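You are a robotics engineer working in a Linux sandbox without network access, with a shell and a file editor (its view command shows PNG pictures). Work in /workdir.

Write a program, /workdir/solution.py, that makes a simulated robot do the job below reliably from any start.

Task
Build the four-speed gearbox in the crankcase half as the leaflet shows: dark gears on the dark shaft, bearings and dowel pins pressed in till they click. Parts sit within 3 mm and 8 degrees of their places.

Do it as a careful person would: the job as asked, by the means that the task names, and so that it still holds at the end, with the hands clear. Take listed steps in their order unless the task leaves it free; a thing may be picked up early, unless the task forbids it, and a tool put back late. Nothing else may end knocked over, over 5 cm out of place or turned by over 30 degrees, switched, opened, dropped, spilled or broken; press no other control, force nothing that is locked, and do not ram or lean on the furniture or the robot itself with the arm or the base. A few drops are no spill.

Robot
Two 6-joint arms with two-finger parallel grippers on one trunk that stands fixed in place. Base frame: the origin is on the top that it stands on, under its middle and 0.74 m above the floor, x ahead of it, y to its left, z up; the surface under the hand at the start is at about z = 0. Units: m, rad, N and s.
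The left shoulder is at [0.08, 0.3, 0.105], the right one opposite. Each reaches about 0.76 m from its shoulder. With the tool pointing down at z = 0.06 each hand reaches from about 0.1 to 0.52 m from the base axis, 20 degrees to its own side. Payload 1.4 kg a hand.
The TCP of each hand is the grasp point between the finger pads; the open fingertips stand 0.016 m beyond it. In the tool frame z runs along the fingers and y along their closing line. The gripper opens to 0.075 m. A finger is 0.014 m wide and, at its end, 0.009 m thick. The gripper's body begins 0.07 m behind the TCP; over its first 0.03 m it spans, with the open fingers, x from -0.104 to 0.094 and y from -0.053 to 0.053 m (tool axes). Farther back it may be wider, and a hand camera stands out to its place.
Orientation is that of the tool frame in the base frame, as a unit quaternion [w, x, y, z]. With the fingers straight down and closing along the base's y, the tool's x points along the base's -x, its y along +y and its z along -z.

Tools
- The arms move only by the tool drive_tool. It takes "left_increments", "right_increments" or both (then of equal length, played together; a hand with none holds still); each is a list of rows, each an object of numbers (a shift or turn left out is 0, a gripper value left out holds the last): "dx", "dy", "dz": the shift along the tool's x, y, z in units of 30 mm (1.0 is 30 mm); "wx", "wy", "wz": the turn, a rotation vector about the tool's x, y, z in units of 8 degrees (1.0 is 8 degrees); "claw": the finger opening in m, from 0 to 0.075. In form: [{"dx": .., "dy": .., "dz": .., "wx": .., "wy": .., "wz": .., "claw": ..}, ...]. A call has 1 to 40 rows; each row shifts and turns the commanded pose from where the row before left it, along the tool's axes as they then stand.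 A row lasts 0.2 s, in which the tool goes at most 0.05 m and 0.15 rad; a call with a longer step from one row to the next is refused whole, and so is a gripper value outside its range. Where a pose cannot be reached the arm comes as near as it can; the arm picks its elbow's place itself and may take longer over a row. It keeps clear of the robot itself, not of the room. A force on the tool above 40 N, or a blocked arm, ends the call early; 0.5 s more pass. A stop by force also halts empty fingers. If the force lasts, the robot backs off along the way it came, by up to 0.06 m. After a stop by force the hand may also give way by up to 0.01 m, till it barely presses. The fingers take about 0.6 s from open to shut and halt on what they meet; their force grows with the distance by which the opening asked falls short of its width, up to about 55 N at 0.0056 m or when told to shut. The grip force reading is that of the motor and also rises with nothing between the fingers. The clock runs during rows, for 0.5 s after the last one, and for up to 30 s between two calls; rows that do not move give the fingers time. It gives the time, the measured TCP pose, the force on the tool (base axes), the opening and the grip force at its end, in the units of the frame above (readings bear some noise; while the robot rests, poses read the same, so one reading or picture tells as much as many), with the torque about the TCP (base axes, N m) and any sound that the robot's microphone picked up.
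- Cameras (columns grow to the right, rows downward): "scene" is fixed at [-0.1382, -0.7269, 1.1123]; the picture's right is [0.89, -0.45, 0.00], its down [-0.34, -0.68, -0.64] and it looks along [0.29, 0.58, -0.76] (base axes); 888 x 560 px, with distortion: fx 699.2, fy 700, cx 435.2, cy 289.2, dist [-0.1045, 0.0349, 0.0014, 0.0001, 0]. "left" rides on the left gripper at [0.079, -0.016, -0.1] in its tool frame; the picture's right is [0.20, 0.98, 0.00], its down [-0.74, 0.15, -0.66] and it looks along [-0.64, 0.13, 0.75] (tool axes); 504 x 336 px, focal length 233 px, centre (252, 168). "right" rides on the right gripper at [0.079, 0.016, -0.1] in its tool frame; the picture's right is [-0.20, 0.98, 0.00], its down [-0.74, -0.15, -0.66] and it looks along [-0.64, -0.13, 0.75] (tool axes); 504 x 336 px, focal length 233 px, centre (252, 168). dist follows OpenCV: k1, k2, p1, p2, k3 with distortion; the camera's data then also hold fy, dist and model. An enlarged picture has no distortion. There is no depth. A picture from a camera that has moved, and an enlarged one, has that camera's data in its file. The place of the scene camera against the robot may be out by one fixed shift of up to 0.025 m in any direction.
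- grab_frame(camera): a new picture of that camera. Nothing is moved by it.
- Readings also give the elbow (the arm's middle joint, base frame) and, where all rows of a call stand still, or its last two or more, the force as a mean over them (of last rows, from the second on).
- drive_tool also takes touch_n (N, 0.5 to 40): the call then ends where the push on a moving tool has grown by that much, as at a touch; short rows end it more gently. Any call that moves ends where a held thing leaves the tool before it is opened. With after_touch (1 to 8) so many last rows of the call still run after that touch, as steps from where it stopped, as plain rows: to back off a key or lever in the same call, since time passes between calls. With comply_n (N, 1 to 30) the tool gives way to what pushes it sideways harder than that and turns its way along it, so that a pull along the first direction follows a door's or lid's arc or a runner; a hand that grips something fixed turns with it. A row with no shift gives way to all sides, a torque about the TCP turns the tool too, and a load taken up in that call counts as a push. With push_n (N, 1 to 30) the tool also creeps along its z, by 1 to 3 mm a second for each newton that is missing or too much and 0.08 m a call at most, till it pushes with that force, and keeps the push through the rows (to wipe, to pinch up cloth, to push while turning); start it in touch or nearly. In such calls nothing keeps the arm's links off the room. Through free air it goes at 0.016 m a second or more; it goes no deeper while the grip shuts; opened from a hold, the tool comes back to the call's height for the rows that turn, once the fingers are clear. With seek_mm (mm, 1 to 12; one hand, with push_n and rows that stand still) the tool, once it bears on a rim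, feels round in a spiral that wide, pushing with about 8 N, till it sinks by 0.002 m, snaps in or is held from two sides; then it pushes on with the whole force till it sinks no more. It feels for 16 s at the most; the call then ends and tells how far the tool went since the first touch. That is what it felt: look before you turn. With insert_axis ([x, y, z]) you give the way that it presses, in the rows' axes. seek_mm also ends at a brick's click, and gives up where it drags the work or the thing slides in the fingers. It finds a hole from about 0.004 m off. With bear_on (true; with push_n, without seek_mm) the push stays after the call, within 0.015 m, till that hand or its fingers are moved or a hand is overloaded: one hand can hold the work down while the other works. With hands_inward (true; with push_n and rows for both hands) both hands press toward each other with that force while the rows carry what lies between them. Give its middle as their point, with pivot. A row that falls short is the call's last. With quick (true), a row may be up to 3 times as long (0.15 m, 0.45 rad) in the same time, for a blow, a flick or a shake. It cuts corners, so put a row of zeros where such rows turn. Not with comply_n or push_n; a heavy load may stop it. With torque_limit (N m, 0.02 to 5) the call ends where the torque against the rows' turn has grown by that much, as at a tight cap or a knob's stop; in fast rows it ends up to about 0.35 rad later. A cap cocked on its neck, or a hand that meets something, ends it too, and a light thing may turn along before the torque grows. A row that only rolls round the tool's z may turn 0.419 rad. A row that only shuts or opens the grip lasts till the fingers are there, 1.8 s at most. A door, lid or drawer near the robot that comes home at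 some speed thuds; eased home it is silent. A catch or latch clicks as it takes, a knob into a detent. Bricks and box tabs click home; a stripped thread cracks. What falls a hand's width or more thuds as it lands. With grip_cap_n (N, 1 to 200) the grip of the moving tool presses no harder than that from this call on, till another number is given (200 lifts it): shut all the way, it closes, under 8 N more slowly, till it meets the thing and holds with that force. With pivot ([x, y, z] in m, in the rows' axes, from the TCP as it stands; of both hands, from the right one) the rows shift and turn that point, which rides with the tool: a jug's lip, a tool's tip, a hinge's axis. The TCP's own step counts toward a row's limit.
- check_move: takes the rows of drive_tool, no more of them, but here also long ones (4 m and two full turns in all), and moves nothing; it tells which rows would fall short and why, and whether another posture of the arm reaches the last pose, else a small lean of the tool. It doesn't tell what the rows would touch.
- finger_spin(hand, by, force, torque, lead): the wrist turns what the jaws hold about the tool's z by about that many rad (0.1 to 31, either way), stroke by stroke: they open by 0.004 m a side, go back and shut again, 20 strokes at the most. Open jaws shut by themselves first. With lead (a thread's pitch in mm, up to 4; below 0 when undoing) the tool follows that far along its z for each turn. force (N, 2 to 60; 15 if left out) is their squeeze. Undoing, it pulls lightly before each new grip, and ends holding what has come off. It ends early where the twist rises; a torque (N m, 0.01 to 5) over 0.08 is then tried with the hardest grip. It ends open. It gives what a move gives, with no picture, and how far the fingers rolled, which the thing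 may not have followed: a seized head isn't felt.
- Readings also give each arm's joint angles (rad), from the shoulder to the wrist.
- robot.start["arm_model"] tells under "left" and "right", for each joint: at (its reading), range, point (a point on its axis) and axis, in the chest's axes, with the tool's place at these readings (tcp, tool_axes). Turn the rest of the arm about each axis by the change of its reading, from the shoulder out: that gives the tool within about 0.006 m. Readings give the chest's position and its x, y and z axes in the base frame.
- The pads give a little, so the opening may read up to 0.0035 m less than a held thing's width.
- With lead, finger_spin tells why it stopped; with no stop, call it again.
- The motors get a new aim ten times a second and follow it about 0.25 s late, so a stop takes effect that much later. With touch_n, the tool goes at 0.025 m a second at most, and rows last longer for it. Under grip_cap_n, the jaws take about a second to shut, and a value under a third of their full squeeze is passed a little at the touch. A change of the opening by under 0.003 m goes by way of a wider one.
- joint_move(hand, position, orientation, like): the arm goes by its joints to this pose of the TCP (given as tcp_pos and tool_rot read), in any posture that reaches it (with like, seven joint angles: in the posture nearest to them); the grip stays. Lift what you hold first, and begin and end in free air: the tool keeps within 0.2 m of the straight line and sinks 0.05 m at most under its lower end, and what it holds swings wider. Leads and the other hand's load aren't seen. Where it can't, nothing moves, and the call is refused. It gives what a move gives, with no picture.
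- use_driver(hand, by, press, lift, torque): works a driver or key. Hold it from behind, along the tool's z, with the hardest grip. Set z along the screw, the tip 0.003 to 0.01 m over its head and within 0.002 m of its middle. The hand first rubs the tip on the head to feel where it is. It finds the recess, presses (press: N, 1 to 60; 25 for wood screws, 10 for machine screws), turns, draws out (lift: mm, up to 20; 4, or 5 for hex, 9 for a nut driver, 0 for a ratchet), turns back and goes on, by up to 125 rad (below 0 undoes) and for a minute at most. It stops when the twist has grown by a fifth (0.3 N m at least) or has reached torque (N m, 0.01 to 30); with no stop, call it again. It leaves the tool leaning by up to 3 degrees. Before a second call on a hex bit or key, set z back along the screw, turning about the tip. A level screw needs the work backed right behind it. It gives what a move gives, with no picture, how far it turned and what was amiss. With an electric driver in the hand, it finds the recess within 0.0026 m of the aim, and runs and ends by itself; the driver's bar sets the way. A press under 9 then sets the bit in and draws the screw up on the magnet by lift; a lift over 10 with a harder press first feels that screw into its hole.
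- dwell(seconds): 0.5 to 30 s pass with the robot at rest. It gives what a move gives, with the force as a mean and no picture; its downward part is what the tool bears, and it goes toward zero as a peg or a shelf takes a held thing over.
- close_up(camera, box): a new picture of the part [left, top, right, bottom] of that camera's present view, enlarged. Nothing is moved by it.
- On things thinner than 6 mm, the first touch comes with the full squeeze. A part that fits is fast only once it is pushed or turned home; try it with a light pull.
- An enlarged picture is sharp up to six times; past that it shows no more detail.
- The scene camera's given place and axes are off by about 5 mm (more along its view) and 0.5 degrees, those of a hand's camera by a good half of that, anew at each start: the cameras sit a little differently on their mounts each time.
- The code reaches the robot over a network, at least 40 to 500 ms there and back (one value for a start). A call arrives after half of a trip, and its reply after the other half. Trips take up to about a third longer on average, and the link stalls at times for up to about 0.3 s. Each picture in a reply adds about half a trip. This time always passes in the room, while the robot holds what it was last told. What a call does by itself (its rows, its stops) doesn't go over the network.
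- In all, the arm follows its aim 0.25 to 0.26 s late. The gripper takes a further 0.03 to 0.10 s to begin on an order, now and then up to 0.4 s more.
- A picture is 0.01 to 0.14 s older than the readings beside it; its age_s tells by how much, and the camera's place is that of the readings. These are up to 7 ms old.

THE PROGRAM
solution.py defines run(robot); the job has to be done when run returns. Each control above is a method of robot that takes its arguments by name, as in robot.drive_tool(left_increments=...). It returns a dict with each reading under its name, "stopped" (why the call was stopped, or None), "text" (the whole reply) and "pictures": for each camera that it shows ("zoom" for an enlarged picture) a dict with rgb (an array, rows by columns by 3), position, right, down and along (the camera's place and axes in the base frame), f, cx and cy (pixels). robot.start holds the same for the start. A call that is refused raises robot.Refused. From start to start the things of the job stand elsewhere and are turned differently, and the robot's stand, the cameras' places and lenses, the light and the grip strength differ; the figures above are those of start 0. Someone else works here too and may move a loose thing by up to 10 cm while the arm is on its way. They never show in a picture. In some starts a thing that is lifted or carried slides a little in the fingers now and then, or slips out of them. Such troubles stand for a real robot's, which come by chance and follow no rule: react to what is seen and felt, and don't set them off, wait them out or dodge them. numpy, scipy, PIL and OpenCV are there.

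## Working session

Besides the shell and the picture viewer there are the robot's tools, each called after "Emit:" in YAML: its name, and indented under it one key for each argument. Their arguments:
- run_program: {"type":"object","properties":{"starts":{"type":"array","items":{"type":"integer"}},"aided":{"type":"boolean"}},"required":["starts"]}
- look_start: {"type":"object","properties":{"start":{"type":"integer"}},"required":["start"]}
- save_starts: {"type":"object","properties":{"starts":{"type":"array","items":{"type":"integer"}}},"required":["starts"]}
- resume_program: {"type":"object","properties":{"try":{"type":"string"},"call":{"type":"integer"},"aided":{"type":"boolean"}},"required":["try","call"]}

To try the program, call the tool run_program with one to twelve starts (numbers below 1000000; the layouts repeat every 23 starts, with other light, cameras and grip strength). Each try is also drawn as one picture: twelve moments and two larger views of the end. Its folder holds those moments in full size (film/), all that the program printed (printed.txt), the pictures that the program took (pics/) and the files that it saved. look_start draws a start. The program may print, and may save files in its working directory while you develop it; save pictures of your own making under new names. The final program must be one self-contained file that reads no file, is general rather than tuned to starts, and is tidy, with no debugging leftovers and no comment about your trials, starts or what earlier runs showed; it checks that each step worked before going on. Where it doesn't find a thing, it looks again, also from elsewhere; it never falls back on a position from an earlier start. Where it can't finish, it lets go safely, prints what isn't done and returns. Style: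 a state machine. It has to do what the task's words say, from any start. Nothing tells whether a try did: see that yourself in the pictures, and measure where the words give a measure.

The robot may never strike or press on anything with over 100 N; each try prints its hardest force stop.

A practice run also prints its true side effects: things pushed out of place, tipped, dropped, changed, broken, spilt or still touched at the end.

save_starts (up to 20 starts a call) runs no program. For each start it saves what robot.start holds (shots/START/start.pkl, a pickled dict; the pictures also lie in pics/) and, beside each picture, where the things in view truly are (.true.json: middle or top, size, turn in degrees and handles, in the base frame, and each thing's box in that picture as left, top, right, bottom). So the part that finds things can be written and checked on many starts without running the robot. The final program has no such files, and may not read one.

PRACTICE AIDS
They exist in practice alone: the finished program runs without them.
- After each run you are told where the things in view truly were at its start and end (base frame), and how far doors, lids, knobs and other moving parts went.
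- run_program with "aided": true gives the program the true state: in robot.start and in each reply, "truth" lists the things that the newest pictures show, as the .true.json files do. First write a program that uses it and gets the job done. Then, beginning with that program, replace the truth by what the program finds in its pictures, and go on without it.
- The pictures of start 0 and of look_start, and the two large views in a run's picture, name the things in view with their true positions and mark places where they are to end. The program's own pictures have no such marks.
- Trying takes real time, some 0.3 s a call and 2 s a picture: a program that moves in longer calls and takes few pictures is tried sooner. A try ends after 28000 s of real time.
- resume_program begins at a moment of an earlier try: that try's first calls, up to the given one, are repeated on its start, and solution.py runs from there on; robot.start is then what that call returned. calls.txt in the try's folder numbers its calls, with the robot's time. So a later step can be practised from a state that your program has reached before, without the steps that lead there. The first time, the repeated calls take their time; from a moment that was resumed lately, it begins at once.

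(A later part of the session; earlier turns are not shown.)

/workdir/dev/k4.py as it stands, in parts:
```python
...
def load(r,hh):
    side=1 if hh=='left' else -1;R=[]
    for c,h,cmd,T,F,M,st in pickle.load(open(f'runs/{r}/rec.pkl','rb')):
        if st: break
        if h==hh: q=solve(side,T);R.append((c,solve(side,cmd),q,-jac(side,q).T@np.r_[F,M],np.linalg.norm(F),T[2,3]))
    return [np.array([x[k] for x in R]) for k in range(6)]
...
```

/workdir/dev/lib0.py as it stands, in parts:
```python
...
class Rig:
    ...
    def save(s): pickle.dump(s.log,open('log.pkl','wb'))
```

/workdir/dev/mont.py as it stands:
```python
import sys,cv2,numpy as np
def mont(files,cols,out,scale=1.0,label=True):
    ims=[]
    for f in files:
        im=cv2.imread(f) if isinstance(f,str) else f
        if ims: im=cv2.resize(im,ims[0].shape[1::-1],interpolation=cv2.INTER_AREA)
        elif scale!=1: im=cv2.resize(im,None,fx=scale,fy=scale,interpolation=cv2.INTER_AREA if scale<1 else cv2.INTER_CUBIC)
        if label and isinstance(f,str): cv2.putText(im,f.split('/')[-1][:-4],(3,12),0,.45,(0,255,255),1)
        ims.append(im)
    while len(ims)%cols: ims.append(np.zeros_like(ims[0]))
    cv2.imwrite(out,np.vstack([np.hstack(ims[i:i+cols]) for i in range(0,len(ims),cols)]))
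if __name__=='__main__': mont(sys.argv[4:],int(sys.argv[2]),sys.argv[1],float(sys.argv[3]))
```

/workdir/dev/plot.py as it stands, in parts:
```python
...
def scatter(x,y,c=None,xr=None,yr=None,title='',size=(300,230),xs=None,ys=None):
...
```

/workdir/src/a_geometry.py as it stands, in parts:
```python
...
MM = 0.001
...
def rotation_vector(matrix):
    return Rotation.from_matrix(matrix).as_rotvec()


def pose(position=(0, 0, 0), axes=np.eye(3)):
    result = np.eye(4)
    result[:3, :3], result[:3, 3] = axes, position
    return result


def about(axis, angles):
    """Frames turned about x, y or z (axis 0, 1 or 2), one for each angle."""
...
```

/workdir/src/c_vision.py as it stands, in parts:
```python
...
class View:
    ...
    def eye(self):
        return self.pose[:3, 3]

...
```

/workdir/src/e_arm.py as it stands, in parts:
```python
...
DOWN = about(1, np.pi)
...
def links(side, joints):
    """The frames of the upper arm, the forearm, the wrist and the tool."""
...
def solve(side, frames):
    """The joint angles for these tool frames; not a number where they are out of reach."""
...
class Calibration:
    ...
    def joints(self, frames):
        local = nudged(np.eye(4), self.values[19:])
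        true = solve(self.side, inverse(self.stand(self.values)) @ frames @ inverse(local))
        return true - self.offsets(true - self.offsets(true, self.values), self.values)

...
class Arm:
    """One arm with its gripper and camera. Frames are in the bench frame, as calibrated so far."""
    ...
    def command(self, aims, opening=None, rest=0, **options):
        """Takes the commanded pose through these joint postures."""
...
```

```bash
cd /workdir && cat dev/hooks.py dev/build.py dev/mock.py dev/common.py dev/ins.py dev/plot.py
```

```text
# ======== development hooks
import os, time, pickle, traceback, json
np.set_printoptions(precision=1, suppress=True, linewidth=200)
_log = open("log.txt", "w")
_now = {"t": 0.0, "pic": 0, "truth": None, "depth": 0, "job": None, "call": 0, "known": {}}
os.makedirs("ov", exist_ok=True)
def L(*a):
    print(f"{_now['call']:4d} {_now['t']:6.1f}", *a, file=_log, flush=True)
def mm(v): return np.round(np.asarray(v) * 1000, 1)
def dg(v): return np.round(np.degrees(v), 1)
TRUE={'shaft bearing':'bearing','dark main shaft':'main shaft','bright counter shaft':'counter shaft','kick starter shaft':'kick shaft','white-ringed bright gear':'white bright gear',
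'red-ringed bright gear':'red bright gear','red-ringed dark gear':'red dark gear','yellow-ringed bright gear':'yellow bright gear','yellow-ringed dark gear':'yellow dark gear',
'blue-ringed bright gear':'blue bright gear','blue-ringed dark gear':'blue dark gear'}
class Spy:
    def __init__(s, r):
        s.r = r; s.start = r.start; s.Refused = r.Refused; s.cmd = {h: s.P(r.start, h) for h in ("left", "right")}; s.rec = []
    def P(s, rep, h):
        w, x, y, z = rep[h + "_tool_rot"]; return pose(rep[h + "_tcp_pos"], Rotation.from_quat([x, y, z, w]).as_matrix())
    def __getattr__(s, name):
        def call(**k):
            try: rep = getattr(s.r, name)(**k)
            except s.r.Refused as e:
                L("REFUSED", name, e); raise
            _now["call"] += 1
            if "time_s" in rep: _now["t"] = rep["time_s"]
            if rep.get("truth"): _now["truth"] = rep["truth"]
            if name not in ("grab_frame", "close_up"):
                h = "left" if "left_increments" in k or k.get("hand") == "left" else "right"
                for r_ in k.get(h + "_increments", []): s.cmd[h] = nudged(s.cmd[h], np.array([r_.get(a, 0) for a in ("dx", "dy", "dz", "wx", "wy", "wz")]) * np.repeat([.03, 8 * DEG], 3))
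                s.rec.append((_now["call"], h, s.cmd[h], s.P(rep, h), rep[h + "_wrist_force"], rep[h + "_wrist_torque"], rep["stopped"]))
                opts = {a: b for a, b in k.items() if "increments" not in a}
                extra = {a: b for a, b in rep.items() if not a.startswith(("left", "right", "chest")) and a not in ("text", "pictures", "time_s", "truth", "stopped")}
                if VERBOSE or rep["stopped"] or opts or extra:
                    L("    .", name[:5], h[0], len(k.get(h + "_increments", [])), opts or "", "p", mm(rep[h + "_tcp_pos"]), "F", np.array(rep[h + "_wrist_force"]), "w", mm(rep[h + "_gripper_width"]), rep[h + "_grasp_force"], rep["stopped"] or "", extra or "")
                if opts or rep["stopped"]: L("    TEXT", [l for l in rep["text"].split("\n") if not l.startswith(("left", "right", "chest", "time_s", "truth"))])
            return rep
        return call
def _name(shape):
    return next((n for n, k in KINDS.items() if k.shape is shape), type(shape).__name__)
def overlay(view, shape, frame, label):
    im = np.clip(view.rgb[..., ::-1], 0, 255).astype(np.uint8).copy()
    for u in view.project(apply(frame, visible_edges(view, shape, frame)[0])):
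        if abs(u).max() < 5000: cv2.circle(im, (int(u[0] * 8), int(u[1] * 8)), 6, (255, 0, 255), -1, cv2.LINE_AA, 3)
    cv2.putText(im, label, (3, 28), 0, .45, (0, 255, 255), 1)
    cv2.imwrite(f"ov/{_now['call']:04d}_{_now['pic'] % 10}.jpg", im); _now["pic"] += 1
def _wrapfit(fn, which):
    def w(view, shape, frame, *a, **k):
        _now["depth"] += 1
        try: fit = fn(view, shape, frame, *a, **k)
        finally: _now["depth"] -= 1
        if _now["depth"] == 0:
            v = view[0] if isinstance(view, list) else view
            t = twist_between(frame, fit.frame)
            L("  fit", _name(shape), f"q{fit.quality:.2f} n{fit.count}", "d", mm((fit.frame - frame)[:3, 3]), dg(t[3:]), "at", mm(fit.frame[:3, 3]), "z", dg(fit.frame[:2, 2]))
            overlay(v, shape, fit.frame, f"{_name(shape)} {fit.quality:.2f}")
        return fit
    return w
locate = _wrapfit(locate, 0); refine = _wrapfit(refine, 1)
def _quiet(fn):
    def w(*a, **k):
        _now["depth"] += 1
        try: return fn(*a, **k)
        finally: _now["depth"] -= 1
    return w
detect = _quiet(detect); Lookout.find_case = _quiet(Lookout.find_case)
_settle = Arm.settle
def settle(self, goal, tolerance, point=TIP * UP, **k):
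    c = _now["call"]; r = _settle(self, goal, tolerance, point, **k); L("  settle", r, _now["call"] - c, mm(self.miss(goal, point))); return r
Arm.settle = settle
_bear = Arm.bear
def bear(self, n): _bear(self, n); L("  bear", n, self.force, mm(self.tool[:3, 3]), self.clicked)
Arm.bear = bear
_line = Arm.line
def line(self, goal, *a, **k):
    _line(self, goal, *a, **k)
    if not k.get("free", True): L("  contact line miss", mm(self.miss(goal, TIP * UP)), "F", self.force)
Arm.line = line
def truth_near(name, place):
    T = [t for t in _now["truth"] or [] if TRUE.get(t["name"], t["name"]) == name]
    if T:
        t = min(T, key=lambda t: np.linalg.norm(np.array(t["centre"][:2]) - place))
        return f"truth {mm(t['centre'])} tilt {t['tilt']} z {mm(t['foot_top_z'])}"
    return ""
def _wrapstate(name):
    fn = getattr(Job, name)
    def w(self):
        _now["job"] = self
        if name == "choose" and self.tries == 0:
            d = {k: v for k, v in self.__dict__.items()}
            save_state(self)
        L(name.upper(), (self.step.kind, self.step.hole) if self.steps and name == "choose" else "")
        try: r = fn(self)
        except Exception as e:
            L("  EXC", repr(e), [f"{f.name}:{f.lineno}" for f in traceback.extract_tb(e.__traceback__)][1:]); raise
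        p = self.plan
        if name in ("survey", "search"):
            L("  case", mm(self.bench.case[:3, 3]) if self.bench.case is not None else None, "card", mm(self.bench.card[:3, 3]) if self.bench.card is not None else None, "missing", self.missing())
            L("  ", "; ".join(f"{q.name} {mm(q.place).round()} {q.evidence:.0f}" for q in self.bench.loose))
        if name == "choose" and r is State.APPROACH:
            L("  plan", p.arm.name, "relay" if p.relay else "", f"cost {p.cost:.1f} tilt {dg(np.pi - lean(p.hold))} spins {dg(p.pick_spin)} {dg(np.arctan2(p.goal[1,0], p.goal[0,0]))} short {mm(p.short)} from {mm(p.part.place)} to {mm(p.goal[:3,3])}")
        if name in ("grasp", "carry") and self.held is not None: L("  hold", mm(p.hold[:3, 3]), dg(p.hold[:2, 2]), "w", mm(self.arm.opening))
        if name == "insert": L("  height", mm(self.height()))
        if name in ("approach", "check"): L("  ", truth_near(p.part.name, p.part.place))
        if STOP_AFTER and name == "check" and 19 - len(self.steps) >= STOP_AFTER: return State.RETIRE
        return r
    setattr(Job, name, w)
for _s in State:
    if _s is not State.DONE: _wrapstate(_s.name.lower())
def save_state(job):
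    n = 19 - len(job.steps)
    arms = [dict(values=a.calibration.values, covariance=a.calibration.covariance, learnt_at=a.calibration.learnt_at, mount=a.mount, stated=a.stated_mount, aim=a.aim, heading=a.heading) for a in job.arms]
    b = job.bench
    P = lambda parts: [(q.name, q.frame, q.evidence, q.brightness) for q in parts]
    pickle.dump(dict(n=n, call=_now["call"], arms=arms, case=b.case, card=b.card, holder=b.holder, loose=P(b.loose), built=P(b.built), scene=job.lookout.whole.pose, arm=job.arm.name if job.arm else None), open(f"state{n:02d}.pkl", "wb"))
def run(robot):
    t0 = time.time(); job = Job(Spy(robot))
    import contextlib, io
    try:
        with contextlib.redirect_stdout(io.StringIO()) as out: job.run()
        L(out.getvalue()[:300])
    finally:
        pickle.dump(job.robot.rec, open("rec.pkl", "wb"))
        for a in job.arms: L("calib", a.name, dg(a.calibration.values[:13]), mm(a.calibration.values[13:16]), dg(a.calibration.values[16:19]))
        print("left", len(job.steps), "t", _now["t"], "real", round(time.time() - t0))
import glob,sys
src='\n\n\n'.join(open(f).read().rstrip('\n') for f in sorted(glob.glob('/workdir/src/*.py')))+'\n'
if len(sys.argv)>1 and sys.argv[1]=='final': open('/workdir/solution.py','w').write(src);sys.exit()
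opts=dict(VERBOSE=0,STOP_AFTER=0);extra=''
for a in sys.argv[1:]:
    if '=' in a: k,v=a.split('=',1);opts[k]=eval(v)
    else: extra+=open(a).read()
open('/workdir/solution.py','w').write(src+''.join(f'{k}={v!r}\n' for k,v in opts.items())+open('/workdir/dev/hooks.py').read()+extra)
"""Offline logic test: perfect arm, perfect vision."""
import os,sys,glob,json,pickle
i=int(sys.argv[1]);os.makedirs(f'/tmp/mock{i}',exist_ok=True);os.chdir(f'/tmp/mock{i}')
for _f in sorted(glob.glob('/workdir/src/*.py')): exec(compile(open(_f).read(),_f,'exec'))
start=pickle.load(open(f'/workdir/shots/{i}/start.pkl','rb'));cases=pickle.load(open('/workdir/dev/cases.pkl','rb'))
def _fit(v,shape,frame,*a,**k): return Fit(frame.copy(),.9,400,np.diag([1e8]*3+[1e5]*3))
locate=refine=_fit
def slide(v,s,f,*a,**k): return [(1,f)]
VERBOSE=0;STOP_AFTER=0
exec(compile(open('/workdir/dev/hooks.py').read(),'hooks','exec'))
def overlay(*a): pass
things={}
for f in glob.glob(f'/workdir/shots/{i}/pics/*.true.json'):
    for t in json.load(open(f))['things']: things[t['name'],tuple(t['centre'])]=t
for f in glob.glob(f'/workdir/runs/005_start{i}/known.json'):
    for t in json.load(open(f)): things[t['name'],tuple(t['centre'])]=t
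P=[Part(TRUE.get(t['name'],t['name']),pose([*t['centre'][:2],t['foot_top_z'][0]]),100,10 if 'main' in t['name'] else 50) for t in things.values() if TRUE.get(t['name'],t['name']) in KINDS]
rng=np.random.default_rng(i);C=pose([*cases[i][:2,3],0])
for n in KINDS:
    while sum(p.name==n for p in P)<sum(s.kind==n for s in leaflet_steps()):
        x=np.array([rng.uniform(.12,C[0,3]+.13),C[1,3]+rng.uniform(-.4,.4)])
        if min(np.linalg.norm(p.place-x) for p in P)>.06 and abs(x-C[:2,3]).max()>.14 and np.hypot(x[0]-.06,abs(x[1])-.3)>.13 and abs(x-[C[0,3]+.08,C[1,3]-.28]).max()>.13: P.append(Part(n,pose([*x,0]),100))
def fc(s): s.bench.case=C;return True
def fk(s): s.bench.card=C@pose([.157 if i==2 else .185,0,0])
Lookout.find_case=fc;Lookout.find_card=fk;detect=lambda v,g,names:[p for p in P if p.name in names]
class Robot:
    class Refused(Exception): pass
    def __init__(s):
        s.start=start;s.t=0;s.T={};s.w={h:.075 for h in('left','right')};s.mount={};s.q={}
        for h in s.w:
            w,x,y,z=start[h+'_tool_rot'];s.T[h]=pose(start[h+'_tcp_pos'],Rotation.from_quat([x,y,z,w]).as_matrix());s.mount[h]=inverse(s.T[h])@View(start['pictures'][h]).pose
            s.q[h]=solve(1 if h=='left' else -1,s.T[h])
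    def real(s,h): return links(1 if h=='left' else -1,s.q[h])[-1]
    def drive_tool(s,**k):
        for h in s.w:
            rows=k.get(h+'_increments',[]);assert len(rows)<=40
            for r in rows:
                t=np.array([r.get(a,0) for a in("dx","dy","dz","wx","wy","wz")])*np.repeat([.03,8*DEG],3)
                assert np.linalg.norm(t[:3])<=.05 and np.linalg.norm(t[3:])<=.15
                s.T[h]=nudged(s.T[h],t);s.t+=.2;q=solve(1 if h=='left' else -1,s.T[h])
                if joint_room(q)<-.03: L('  MOCK limit',q)
                s.q[h]=np.clip(s.q[h],q-Arm.DEAD_BAND,q+Arm.DEAD_BAND)
                if 'claw' in r:
                    j=_now['job'];s.w[h]=max(r['claw'],j.plan.part.kind.width if len(rows)==1 and j.plan else 0)
        s.t+=.5;rep=dict(**({'heard':'snap'} if len(rows)==4 or len(k.get('left_increments',[]))==4 else {}),time_s=s.t,stopped=None,text='',pictures={})
        for h in s.w:
            T=s.real(h);x,y,z,w=Rotation.from_matrix(T[:3,:3]).as_quat()
            rep.update({h+'_tcp_pos':T[:3,3],h+'_tool_rot':[w,x,y,z],h+'_gripper_width':s.w[h],h+'_wrist_force':[0,0,0],h+'_wrist_torque':[0,0,0],h+'_grasp_force':0})
        return rep
    def grab_frame(s,camera,box=None):
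        p=dict(start['pictures'][camera]);s.t+=.4
        if camera!='scene':
            T=s.real(camera)@s.mount[camera];p.update(position=T[:3,3],right=T[:3,0],down=T[:3,1],along=T[:3,2])
        return dict(pictures={camera:p,'zoom':p},stopped=None)
    close_up=grab_frame
run(Robot())
import sys,pickle,json,glob,time
sys.path.insert(0,'/workdir/dev')
for _f in sorted(glob.glob('/workdir/src/*.py')): exec(compile(open(_f).read(),_f,'exec'))
np.set_printoptions(precision=2,suppress=True,linewidth=170)
from mont import mont
def loadp(path):
    j=json.load(open(path+'.json'));j['rgb']=cv2.imread(path+'.png')[...,::-1].copy();return j
def loadv(path): return View(loadp(path))
def draw(v,F,P,up=1,col=(255,0,255),im=None):
    if im is None: im=cv2.resize(np.clip(v.rgb[...,::-1],0,255).astype(np.uint8),None,fx=up,fy=up,interpolation=cv2.INTER_CUBIC)
    for u in (v.project(apply(F,P))+.5)*up-.5:
        if abs(u).max()<5000: cv2.circle(im,(int(u[0]*8),int(u[1]*8)),6,col,-1,cv2.LINE_AA,3)
    return im
TRUE={'shaft bearing':'bearing','dark main shaft':'main shaft','bright counter shaft':'counter shaft','kick starter shaft':'kick shaft','white-ringed bright gear':'white bright gear',
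'red-ringed bright gear':'red bright gear','red-ringed dark gear':'red dark gear','yellow-ringed bright gear':'yellow bright gear','yellow-ringed dark gear':'yellow dark gear',
'blue-ringed bright gear':'blue bright gear','blue-ringed dark gear':'blue dark gear','spacer ring':'spacer ring','bronze bush':'bronze bush','shift drum':'shift drum','dowel pin':'dowel pin'}
import sys,re,glob
for r in sorted(glob.glob(f'runs/{sys.argv[1]}_*')):
    print(r);st=None;out=''
    for l in open(r+'/log.txt'):
        l=re.sub(' +',' ',l.strip());w=l.split(' ')
        if len(w)<3: continue
        if w[2].isupper() and w[2]!='TEXT': st=w[2]
        if w[2]=='CHOOSE': name=' '.join(w[3:])
        if w[2]=='plan': print(' ',name,w[3],re.search('tilt.*short \S+',l).group(0))
        if st=='CARRY' and w[2]=='fit' and ('Case' in l or 'shaft' in l and 'shaft' not in name): out+=' '+w[3][:4]+re.search(r'q\S+',l).group(0)+re.search(r'd (\[.*?\])',l).group(1)
        if st=='INSERT':
            if w[2]=='settle': out+=' s'+w[4]+re.search(r'\[.*\]',l).group(0)
            if w[2]=='contact': out+=' c'+re.search(r'\[.*?\]',l).group(0)+'F'+l.split('F')[1].strip().strip('[]').split()[-1]
            if w[2]=='height': print('     ',w[0],out,'h',w[3]);out=''
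import cv2,numpy as np
def scatter(x,y,c=None,xr=None,yr=None,title='',size=(300,230),xs=None,ys=None):
    W,H=size;im=np.full((H,W,3),255,np.uint8);x=np.asarray(x);y=np.asarray(y)
    xr=xr or (x.min()-1e-9,x.max()+1e-9);yr=yr or (y.min()-1e-9,y.max()+1e-9)
    fx=lambda v:int((v-xr[0])/(xr[1]-xr[0])*(W-1));fy=lambda v:int((yr[1]-v)/(yr[1]-yr[0])*(H-1))
    for st,r,f,vert in((xs,xr,fx,1),(ys,yr,fy,0)):
        st=st or 10**np.floor(np.log10((r[1]-r[0])/2))
        for g in np.arange(np.ceil(r[0]/st),r[1]/st)*st:
            col=(120,120,120) if abs(g)<1e-9 else (225,225,225)
            cv2.line(im,*(((f(g),0),(f(g),H)) if vert else ((0,f(g)),(W,f(g)))),col,1)
            cv2.putText(im,f'{g:g}',(f(g)+1,H-3) if vert else (1,f(g)-1),0,.3,(0,0,0),1)
    c=np.zeros(len(x)) if c is None else np.asarray(c,float);c=((c-c.min())/(np.ptp(c)+1e-9)*255).astype(np.uint8);cols=cv2.applyColorMap(c[:,None],cv2.COLORMAP_JET)[:,0]
    for a,b,k in zip(x,y,cols):
        if np.isfinite(a+b): cv2.circle(im,(fx(a),fy(b)),2,tuple(map(int,k*.8)),-1,cv2.LINE_AA)
    cv2.putText(im,title,(25,12),0,.4,(0,0,0),1);cv2.rectangle(im,(0,0),(W-1,H-1),(0,0,0));return im
```

```bash
cd /workdir && tail -25 runs/010_start0/log.txt | cut -c1-260; python3 dev/ins.py 010
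```

```text
 376  668.5     . drive l 13  p [360.7 107.1  70.7] F [ 0.1 -1.  -0.6] w 49.1 55.1  
 376  668.5   contact line miss [ 1.  -0.7  4. ] F [ 0.1 -1.  -0.6]
 376  668.5   height 2.0
 376  668.5 RELEASE 
 377  669.5     . drive l 1  p [360.5 106.8  70.8] F [ 0.5  0.2 -1.2] w 49.1 55.2  
 378  670.7     . drive l 1  p [360.8 107.2  70.9] F [ 0.7 -1.1  0. ] w 59.2 0.1  
 379  674.3     . drive l 14  p [361.3 108.8 169.3] F [-2.3  0.8 -1.2] w 59.2 0.1  
 379  674.3 CHECK 
 380  674.3   fit Case q0.85 n335 d [-0.1 -0.2 -0.2] [-0.1 -0.   0. ] at [378.5 124.2  -0.2] z [-0.   0.1]
 381  674.3   fit red bright gear q0.79 n146 d [ 0. -0.  1.] [-0.3  0.5 10. ] at [378.6 124.4  51. ] z [0.4 0.4]
 381  674.3    truth [360. 102.  58.] tilt 0 z [50. 65.]
 381  674.3 CHOOSE ('yellow dark gear', 'main')
 381  674.3 RETIRE 
 382  683.0     . drive l 24  p [249.1 431.2 374.3] F [ 0.6 -0.2 -2.6] w 59.2 0.1  
 382  683.0 Not done: yellow dark gear (main).
Not done: yellow bright gear (counter).
Not done: blue dark gear (main).
Not done: blue bright gear (counter).
Not done: spacer ring (main).
Not done: spacer ring (counter).
Not done: bronze bush (main).
Not done: bronze bush (counter).
Not done: shift drum (drum).
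 382  683.0 calib left [-0.   0.2  0.1 -1.1  0.2 -0.1  0.1  0.5  0.1  0.1 -0.2  0.2  0.3] [14.3 22.5 -1.6] [ 0.1 -0.9  0. ]
 382  683.0 calib right [-0.3  0.4  0.4  3.2 -1.2  1.8  0.   0.5 -0.2  0.1 -0.1  0.1  0.3] [32.2 16.1 -1.4] [ 0.1  0.3 -0.1]
runs/010_start0
  ('bearing', 'main') left tilt 5.0 spins -84.0 -72.2 short 7.7
      84  Caseq0.75[-0.2 -2.4 -1.2] s2[ 0.3 -0.2 -0.1] c[-0.7 0.1 6. ]F9.8 h 24.4
      90  Caseq0.74[1.5 1.5 0.1] s1[0.5 0.1 0.4] c[0.4 0.1 2.7]F5.1 h 4.7
  ('bearing', 'counter') left tilt 10.0 spins -60.0 -84.2 short 7.6
      121  Caseq0.78[ 0.6 -2. -0.8] s1[ 0.4 0.2 -0. ] c[0.4 0.3 4. ]F6.6 h 6.0
  ('main shaft', 'main') right tilt 30.0 spins 36.0 59.8 short 0.0
      165  Caseq0.81[ 1.4 -2. 1.9] s6[1.5 0.3 3.5] c[-0.9 0.3 4.1]F-0.5 c[ 0.3 -0.6 5.7]F-0.2 h 3.7
  ('counter shaft', 'counter') right tilt 25.0 spins 24.0 71.8 short 0.0
      193  Caseq0.81[ 0.8 1.1 -1.6] s6[ 1.5 0.5 -0.9] c[-1.2 1.2 9.3]F2.4 h 32.4
      205  Caseq0.79[-1.9 1. -1. ] s6[ 0.3 -1.3 -1.8] c[0.1 1.9 0.1]F-0.3 c[1.7 0.5 3.7]F0.9 h 1.7
  ('white bright gear', 'counter') left tilt 15.0 spins 0.0 -48.2 short 18.1
      231  Caseq0.76[ 1.8 -0.8 0.4] counq0.84[ 0.1 0.1 -0.1] counq0.74[ 0.2 0.2 -0. ] counq0.07[0. 0. 0.] s5[-0. -0.1 0.5] c[ 2.7 -3. 8.1]F2.6 h 109.0
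      240  Caseq0.78[-0.3 -0.5 -0.5] counq0.83[ 0.1 0.1 -0.2] counq0.11[-0. -0. -0.] counq0.68[ 0.1 0.1 -0. ] s2[ 0.2 0.5 -0. ] c[-0.8 -0.1 1.2]F-0.7 c[-0.5 0.2 0.1]F-1.6 c[-0.2 -1.2 5.2]F0.4 h 23.2
  ('kick shaft', 'kick') left tilt 15.0 spins -84.0 -48.2 short 0.0
      271  Caseq0.82[ 0.4 0.1 -0.2] s6[ 0. -1.9 1.1] c[-1.4 -0.5 6.3]F0.8 h 32.7
      283  Caseq0.83[0.1 0.3 0.2] s6[-0.3 1.8 -1.7] c[ 1.6 -2.5 6.1]F2. h 33.2
      295  Caseq0.83[-0. 0.3 0.7] s6[-0.4 -0.8 -0.3] c[ 1.7 -3.1 6. ]F0.3 h 36.7
      307  Caseq0.82[-0.7 -0.3 -0.2] s6[-0.1 2.9 -0.3] c[ 0.1 -0.6 4.8]F0.1 h 34.2
      319  Caseq0.84[0.2 0.3 0.1] s6[ 1.4 -1.2 0.3] c[1.4 0.9 0.6]F-1.5 c[0.8 0.1 2.1]F2.7 h 0.1
  ('red dark gear', 'main') left tilt 20.0 spins 12.0 -84.2 short 0.0
      351  Caseq0.83[-0.9 -2. -0.3] mainq0.74[-0.1 -0. -0. ] mainq0.14[-0.1 -0. -0. ] mainq0.14[-0.1 -0. -0. ] s4[ 0.2 0.4 -0.2] c[ 0.7 -0.5 3.1]F-0.3 c[ 1.2 -0.3 1.8]F0.4 c[2.1 0.2 4.7]F0.7 h 2.7
  ('red bright gear', 'counter') left tilt 15.0 spins -60.0 -84.2 short 0.0
      376  Caseq0.87[ 0.6 0.1 -0.5] counq0.69[-0.2 -0. -0.4] counq0.49[-0.1 -0. 0. ] counq0.14[-0. -0. 0.] s1[ 0.6 -0.2 1.4] c[-0.1 0.6 -0.7]F-0.3 c[ 0.4 0.2 -1.2]F0. c[ 1. -0.7 4. ]F-0.6 h 2.0
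runs/010_start2
  ('bearing', 'main') right tilt 5.0 spins -84.0 -72.5 short 7.7
      48  Caseq0.77[1.2 1.4 0.7] s4[0. 0. 1.4] c[-3. 0. 7.3]F9.2 h 27.2
      57  Caseq0.78[-0.5 0. -0.1] s3[-0.3 -0.2 1.4] c[-1.6 -0.5 7.5]F7.9 h 28.4
      65  Caseq0.77[-0.1 -0.1 0.2] s2[0.1 0.3 0.3] c[1.5 0.6 4.6]F3.6 h 30.9
      75  Caseq0.76[-0.1 1.1 0.3] s4[-0.3 0.1 0.2] c[-0.8 0.1 7.3]F7.9 h 28.1
      84  Caseq0.77[-0. -0.8 -0.1] s4[-0.2 -0. 0.7] c[ 1.7 -0. 4.3]F6.1 h 6.3
  ('bearing', 'counter') right tilt 5.0 spins 96.0 83.5 short 7.7
      118  Caseq0.78[ 1.4 3.2 -0.2] s6[1.5 1.1 1. ] c[-0.4 -1. 2.5]F4.5 h 4.5
  ('main shaft', 'main') right tilt 20.0 spins -12.0 11.5 short 0.0
      153  Caseq0.80[ 2.4 -0.8 -3.7] s5[0.1 0.3 0.3] c[ 1. -0.6 1.7]F-0.7 c[ 1. -0. 2.4]F3.4 h 0.4
  ('counter shaft', 'counter') right tilt 20.0 spins -24.0 -0.5 short 0.0
      179  Caseq0.81[ 2.7 0.1 -2.4] s4[ 0.2 -0.2 0.2] c[ 1. -0.5 2.1]F-0.3 c[ 0.7 -0.1 2.4]F-0.9 h 0.4
  ('white bright gear', 'counter') right tilt 15.0 spins 60.0 -48.5 short 25.7
runs/010_start4
  ('bearing', 'main') left tilt 5.0 spins -72.0 -72.1 short 7.7
      45  Caseq0.77[ 1.7 0.5 -0.4] s6[-0.1 1.5 1.3] c[-1.2 -1.4 2.7]F5.9 h 4.7
  ('bearing', 'counter') left tilt 10.0 spins -60.0 -84.1 short 7.6
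      89  Caseq0.79[ 0. -0.9 -0.5] s6[ 0.7 -0.7 -0. ] c[ 3.2 -0.8 6.1]F5.5 h 26.3
      98  Caseq0.78[1.4 2. 0.4] s3[ 0.2 -0. 0.2] c[ 3. -1.5 5.9]F5.7 h 28.9
      110  Caseq0.79[-0.9 -1.1 -0.1] s6[ 0.2 -1.3 -0.6] c[0.3 0.6 5.9]F8.8 h 26.9
      118  Caseq0.78[ 0. -0.4 -0.4] s2[-0.1 -0.3 -0.4] c[0.4 1.3 5.8]F6.2 h 25.7
      126  Caseq0.79[ 0.6 0.8 -0. ] s2[ 0.5 -0.1 -0.6] c[1.3 0.6 6. ]F8. h 25.9/workdir/dev/ins.py:9: SyntaxWarning: invalid escape sequence '\S'
  if w[2]=='plan': print(' ',name,w[3],re.search('tilt.*short \S+',l).group(0))
```

View /workdir/start0/pics/000_scene.png

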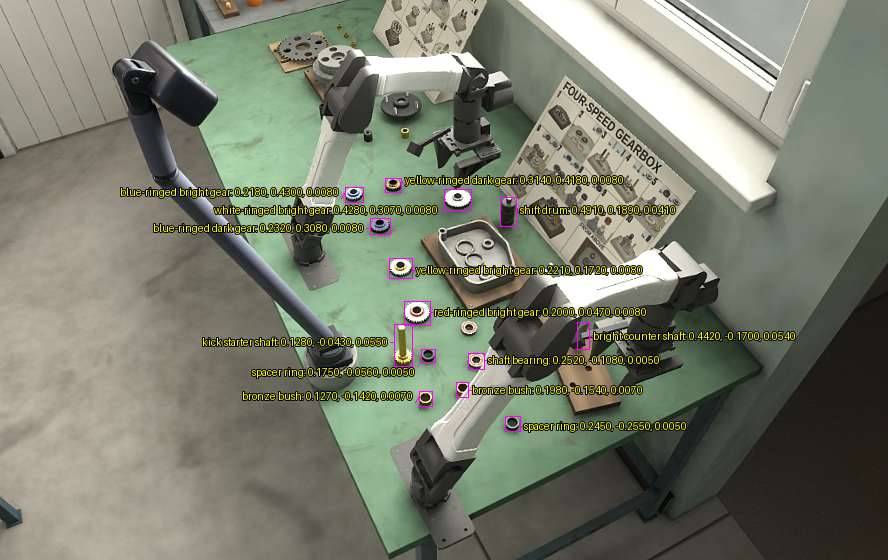

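```bash
cd /workdir && ls runs/010_start0 runs/010_start0/film; nproc; free -g; head -c 1500 runs/010_start0/calls.txt
```

```text
runs/010_start0:
calls.txt
film
film.png
log.txt
ov
pics
printed.txt
rec.pkl
solution.py
state00.pkl
state01.pkl
state02.pkl
state03.pkl
state04.pkl
state05.pkl
state06.pkl
state07.pkl
state08.pkl

runs/010_start0/film:
00_0s.png
01_18s.png
02_46s.png
03_90s.png
04_121s.png
05_160s.png
06_207s.png
07_259s.png
08_322s.png
09_450s.png
10_558s.png
11_683s.png
2
               total        used        free      shared  buff/cache   available
Mem:               3           0           3           0           0           3
Swap:              0           0           0
1 1.6 s drive_tool
2 3.0 s drive_tool
3 8.2 s drive_tool
4 13.5 s drive_tool
5 13.8 s grab_frame
6 17.4 s close_up
7 18.0 s grab_frame
8 18.5 s close_up
9 24.8 s close_up
10 31.7 s close_up
11 38.6 s close_up
12 45.2 s close_up
13 52.7 s close_up
14 62.9 s drive_tool
15 66.7 s drive_tool
16 67.0 s close_up
17 69.2 s close_up
18 72.8 s close_up
19 75.9 s close_up
20 78.4 s close_up
21 82.0 s close_up
22 89.8 s drive_tool
23 90.1 s grab_frame
24 90.8 s close_up
25 91.7 s close_up
26 95.7 s drive_tool
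27 96.0 s close_up
28 104.1 s drive_tool
29 108.6 s drive_tool
30 108.8 s grab_frame
31 109.4 s close_up
32 110.4 s close_up
33 115.4 s drive_tool
34 115.7 s close_up
35 121.0 s drive_tool
36 125.0 s drive_tool
37 125.3 s close_up
38 131.2 s drive_tool
39 134.5 s drive_tool
40 134.8 s close_up
41 139.1 s drive_tool
42 139.4 s close_up
43 144.7 s drive_tool
44 145.0 s close_up
45 149.7 s drive_tool
46 150.0 s close_up
47 156.3 s drive_tool
48 159.9 s drive_tool
49 160.2 s close_up
50 165.3 s drive_tool
51 169.4 s drive_tool
52 169.7 s close_up
53 174.9 s drive_tool
54 175.2 s close_up
55 179.9 s drive_tool
56 183.5 s drive_tool
57 183.8 s close_up
58 187.2 s drive_tool
59 187.5 s close_up
60 195.6 s drive_tool
61 201.9 s drive_tool
62 202.3 s close_up
63 204.1 s drive_tool
64 205.3 s drive_tool
65 206.5 s drive_tool
66 207.9 s drive_tool
67 208.2 s close_up
68 209.8 s drive_tool
69 211.0 s drive_tool
70 212.2 s drive_tool
71 213.4 s drive_tool
72 214.6 s drive_tool
73 215.8 s drive_
```

```bash
cd /workdir && cat dev/k4.py && cat > dev/k5.py <<'E'
from common import *
from plot import scatter
R=[]
for r in sorted(glob.glob('/workdir/runs/010_*')):
    rec=pickle.load(open(r+'/rec.pkl','rb'));last={}
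    for c,h,cmd,act,F,T,st in rec:
        s=1 if h=='left' else -1
        qc,q=solve(s,cmd),solve(s,act)
        fr=links(s,q+1e-6*np.vstack([np.zeros(6),np.eye(6)]))[-1]
        J=np.array([np.r_[(f[:3,3]-fr[0][:3,3]),rotation_vector(f[:3,:3]@fr[0][:3,:3].T)]/1e-6 for f in fr[1:]])
        tau=J@np.r_[F,T]
        if h in last and not st: R.append(np.r_[int(r.split('start')[1]),s,c,qc-q,q-last[h][1],qc-last[h][0],tau,q,np.linalg.norm(F)])
        last[h]=(qc,q)
        if st: break
R=np.array(R);np.save('/tmp/R.npy',R)
ims=[]
for j in range(6): ims.append(scatter(R[:,3+j]*1e3,R[:,21+j],R[:,0]*2+R[:,1],xr=(-50,50),title=f'j{j+1} tau vs err'))
for j in range(6): ims.append(scatter(np.arcsinh(R[:,9+j]*1e3),R[:,3+j]*1e3,R[:,0]*2+R[:,1],yr=(-40,40),xr=(-8,8),title=f'j{j+1} err vs asinh dq'))
for j in range(6): ims.append(scatter(np.arcsinh(R[:,9+j]*1e3),R[:,21+j],R[:,0]*2+R[:,1],xr=(-8,8),title=f'j{j+1} tau vs asinh dq'))
cv2.imwrite('/workdir/dev/a.png',np.vstack([np.hstack(ims[i:i+6]) for i in (0,6,12)]))
E
cd dev && python3 k5.py
```

```text
from common import *
from plot import scatter
def jac(side,q):
    T=links(side,q)[-1];J=[]
    for e in np.eye(6):
        T2=links(side,q+1e-6*e)[-1];J.append(np.r_[T2[:3,3]-T[:3,3],rotation_vector(T2[:3,:3]@T[:3,:3].T)]/1e-6)
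    return np.array(J).T
def load(r,hh):
    side=1 if hh=='left' else -1;R=[]
    for c,h,cmd,T,F,M,st in pickle.load(open(f'runs/{r}/rec.pkl','rb')):
        if st: break
        if h==hh: q=solve(side,T);R.append((c,solve(side,cmd),q,-jac(side,q).T@np.r_[F,M],np.linalg.norm(F),T[2,3]))
    return [np.array([x[k] for x in R]) for k in range(6)]
if __name__=='__main__':
    sets=[('010_start0','left'),('010_start0','right'),('010_start2','right'),('010_start4','left')]
    ims=[];E=[];Tau=[];S=[]
    for row,(r,hh) in enumerate(sets):
        c,qc,q,tau,F,z=load(r,hh);e=(qc-q)[1:]*1000;dq=np.diff(q,axis=0)*1000;free=(F[1:]<3.3)
        ims+=[scatter(np.arcsinh(dq[free,j]/2),e[free,j],np.arange(len(e))[free],(-7,7),(-32,32),f'{r} {hh} j{j}',xs=2,ys=10) for j in range(6)];E+=list(e);Tau+=list(tau[1:]);S+=[row]*len(e)
    E=np.array(E);Tau=np.array(Tau);ims+=[scatter(E[:,j],Tau[:,j],S) for j in range(6)]
    mont(ims,6,'dev/a.png')
```

View /workdir/dev/a.png

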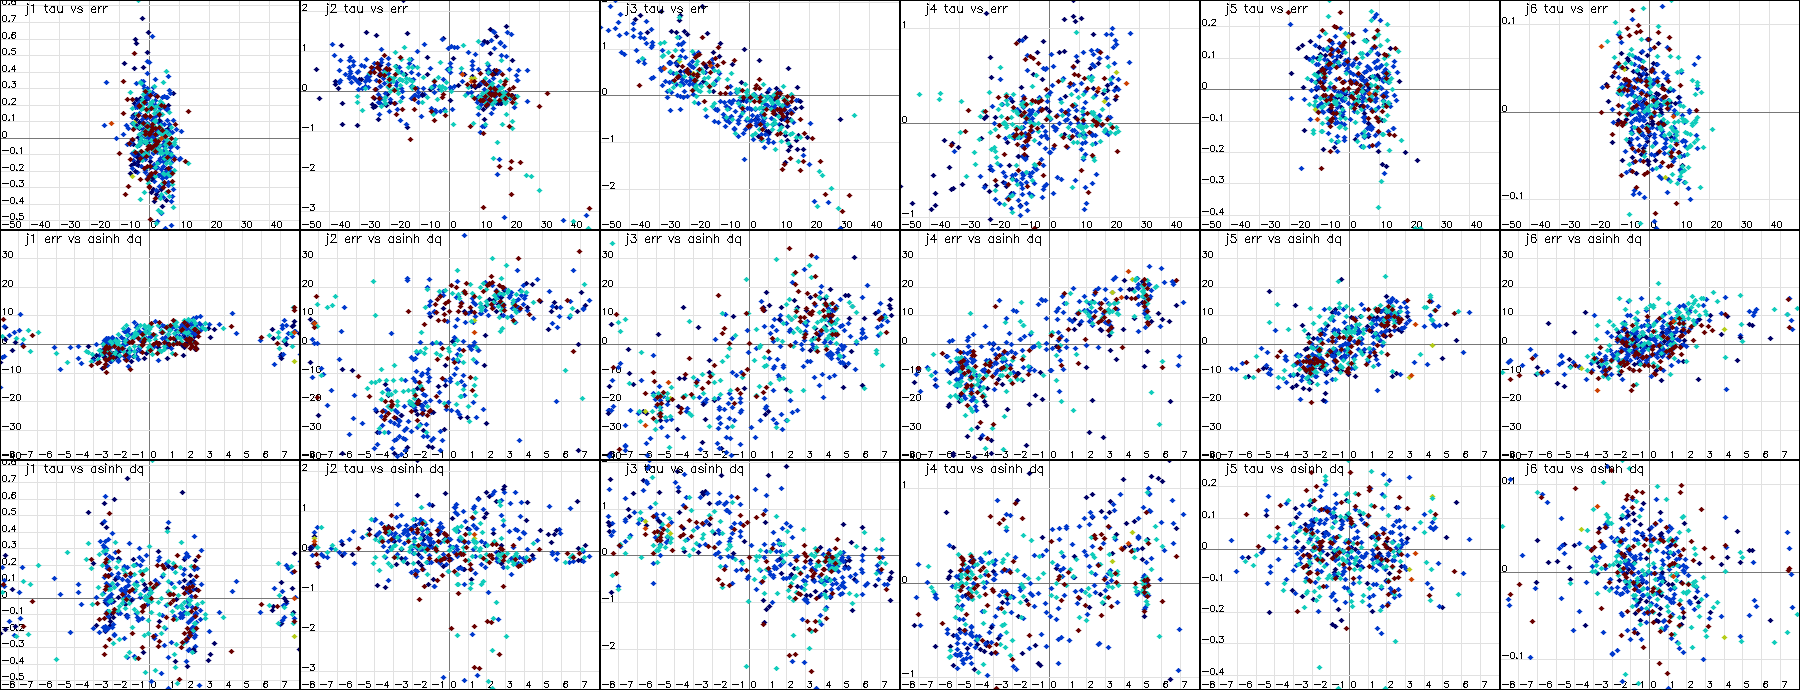

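```bash
cd /workdir && cat > dev/x2.py <<'E'

def run(robot):
    rec = []
    class S:
        start = robot.start; Refused = robot.Refused
        def drive_tool(s, **k):
            r = robot.drive_tool(**k); s.last = r; return r
    s = S()
    arm = Arm(s, "left")
    def go(tag, aims, **k):
        arm.command(list(aims), **k); r = s.last
        rec.append((tag, arm.aim.copy(), arm.joints.copy(), r["left_joint angles"], r["left_tcp_pos"], r["left_tool_rot"], r["left_wrist_force"], r["left_wrist_torque"], r["time_s"]))
    F = pose([0.37, 0.17, 0.15]) @ about(2, -0.9) @ about(1, -0.15) @ DOWN
    Q = lambda z, x=0, y=0: solve(1, pose([x * MM, y * MM, z * MM]) @ F)
    q0 = Q(0)
    go("move", np.linspace(arm.aim, q0, 12)[1:])
    for i in range(3): go("still", [arm.aim])
    for i in range(7): go("cycle3", [Q(z) for z in (5, 10, 15, 12, 9, 6, 3, 0, -3, -6, -9, -12, -15)], rest=1)
    for i in range(7): go("cycle1", [Q(z) for z in [-5, 5, 15] + list(np.arange(14, -16, -1.0))], rest=1)
    for i in range(7): go("cycle8", [Q(z) for z in (0, 15, 8, 0, -8, -15)], rest=1)
    for k in range(2):
        go("up", [Q(z) for z in (0, 10, 20)])
        for z in np.arange(19, -16, -1.0): go("step", [Q(z)])
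    D = Arm.DEAD_BAND
    for k in range(2):
        for z in (10, 5, 0, -5, -10, -5, 0, 5):
            go("dither", [Q(z) + D * a * (-1) ** n for n, a in enumerate(np.linspace(1.5, 0.6, 10))] + [Q(z)], rest=1)
    go("c", [Q(0)])
    for k in range(2):
        for y in list(np.arange(0, 12, 1.0)) + list(np.arange(12, 0, -1.0)):
            go("side", [Q(0) + np.array([1, 0, 0, 0, 2, 2]) * y * 0.002])
    pickle.dump(rec, open("x2.pkl", "wb"))
E
python3 dev/build.py dev/x2.py
```

```text
(no output)
```

Emit:
run_program:
  starts: [0,1]
  aided: true

```text
start 0: the program ran to its end; ended at 274 s after 162 calls; force stops 0; side effects: none; picture: runs/011_start0/film.png
truly, at the start (base frame, m): dark main shaft middle [0.454, -0.117, 0.054], turned -103.0 degrees; bright counter shaft middle [0.442, -0.17, 0.054], turned -103.0 degrees; shift drum middle [0.491, 0.189, 0.041], turned 25.0 degrees; kick starter shaft middle [0.128, -0.043, 0.055], turned -97.0 degrees; white-ringed bright gear middle [0.428, 0.307, 0.008], turned 132.0 degrees; red-ringed bright gear middle [0.2, 0.047, 0.008], turned -175.0 degrees; red-ringed dark gear middle [0.488, 0.405, 0.008], turned -76.0 degrees; yellow-ringed bright gear middle [0.221, 0.172, 0.008], turned -97.0 degrees; yellow-ringed dark gear middle [0.314, 0.418, 0.008], turned 12.0 degrees; blue-ringed bright gear middle [0.218, 0.43, 0.008], turned -145.0 degrees; blue-ringed dark gear middle [0.232, 0.308, 0.008], turned -35.0 degrees; spacer ring middle [0.245, -0.255, 0.005], turned 31.0 degrees; bronze bush middle [0.127, -0.142, 0.007], turned 177.0 degrees; spacer ring middle [0.175, -0.056, 0.005], turned 90.0 degrees; bronze bush middle [0.198, -0.154, 0.007], turned -169.0 degrees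; shaft bearing middle [0.252, -0.108, 0.005], turned -18.0 degrees
truly, at the end (base frame, m): dark main shaft middle [0.454, -0.117, 0.054], turned -103.0 degrees; bright counter shaft middle [0.442, -0.17, 0.054], turned -103.0 degrees; shift drum middle [0.491, 0.189, 0.041], turned 25.0 degrees; kick starter shaft middle [0.128, -0.043, 0.055], turned -97.0 degrees; white-ringed bright gear middle [0.428, 0.307, 0.008], turned 132.0 degrees; red-ringed bright gear middle [0.2, 0.047, 0.008], turned -175.0 degrees; red-ringed dark gear middle [0.488, 0.405, 0.008], turned -76.0 degrees; yellow-ringed bright gear middle [0.221, 0.172, 0.008], turned -97.0 degrees; yellow-ringed dark gear middle [0.314, 0.418, 0.008], turned 12.0 degrees; blue-ringed bright gear middle [0.218, 0.43, 0.008], turned -145.0 degrees; blue-ringed dark gear middle [0.232, 0.308, 0.008], turned -35.0 degrees; spacer ring middle [0.245, -0.255, 0.005], turned 31.0 degrees; bronze bush middle [0.127, -0.142, 0.007], turned 177.0 degrees; spacer ring middle [0.175, -0.056, 0.005], turned 90.0 degrees; bronze bush middle [0.198, -0.154, 0.007], turned -169.0 degrees; shaft bearing middle [0.252, -0.108, 0.005], turned -18.0 degrees

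start 1: the program ran to its end; ended at 274 s after 162 calls; force stops 0; side effects: none; picture: runs/011_start1/film.png
truly, at the start (base frame, m): dark main shaft middle [0.485, -0.074, 0.054], turned -112.0 degrees; bright counter shaft middle [0.465, -0.126, 0.054], turned -112.0 degrees; shift drum middle [0.226, 0.084, 0.041], turned -86.0 degrees; kick starter shaft middle [0.138, -0.091, 0.055], turned -135.0 degrees; white-ringed bright gear middle [0.395, 0.299, 0.008], turned -147.0 degrees; red-ringed bright gear middle [0.498, 0.478, 0.008], turned 92.0 degrees; red-ringed dark gear middle [0.251, 0.311, 0.008], turned 134.0 degrees; yellow-ringed bright gear middle [0.181, 0.154, 0.008], turned -161.0 degrees; yellow-ringed dark gear middle [0.264, -0.1, 0.008], turned 136.0 degrees; blue-ringed bright gear middle [0.5, 0.199, 0.008], turned 113.0 degrees; blue-ringed dark gear middle [0.3, 0.437, 0.008], turned -5.0 degrees; spacer ring middle [0.327, -0.067, 0.005], turned -90.0 degrees; bronze bush middle [0.224, -0.182, 0.007], turned -63.0 degrees; bronze bush middle [0.152, -0.012, 0.007], turned -109.0 degrees; shaft bearing middle [0.148, -0.187, 0.005], turned 75.0 degrees; dowel pin middle [0.386, -0.341, 0.011], turned 147.0 degrees
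truly, at the end (base frame, m): dark main shaft middle [0.485, -0.074, 0.054], turned -112.0 degrees; bright counter shaft middle [0.465, -0.126, 0.054], turned -112.0 degrees; shift drum middle [0.226, 0.084, 0.041], turned -86.0 degrees; kick starter shaft middle [0.138, -0.091, 0.055], turned -135.0 degrees; white-ringed bright gear middle [0.395, 0.299, 0.008], turned -147.0 degrees; red-ringed bright gear middle [0.498, 0.478, 0.008], turned 92.0 degrees; red-ringed dark gear middle [0.251, 0.311, 0.008], turned 134.0 degrees; yellow-ringed bright gear middle [0.181, 0.154, 0.008], turned -161.0 degrees; yellow-ringed dark gear middle [0.264, -0.1, 0.008], turned 136.0 degrees; blue-ringed bright gear middle [0.5, 0.199, 0.008], turned 113.0 degrees; blue-ringed dark gear middle [0.3, 0.437, 0.008], turned -5.0 degrees; spacer ring middle [0.327, -0.067, 0.005], turned -90.0 degrees; bronze bush middle [0.224, -0.182, 0.007], turned -63.0 degrees; bronze bush middle [0.152, -0.012, 0.007], turned -109.0 degrees; shaft bearing middle [0.148, -0.187, 0.005], turned 75.0 degrees; dowel pin middle [0.386, -0.341, 0.011], turned 147.0 degrees
```

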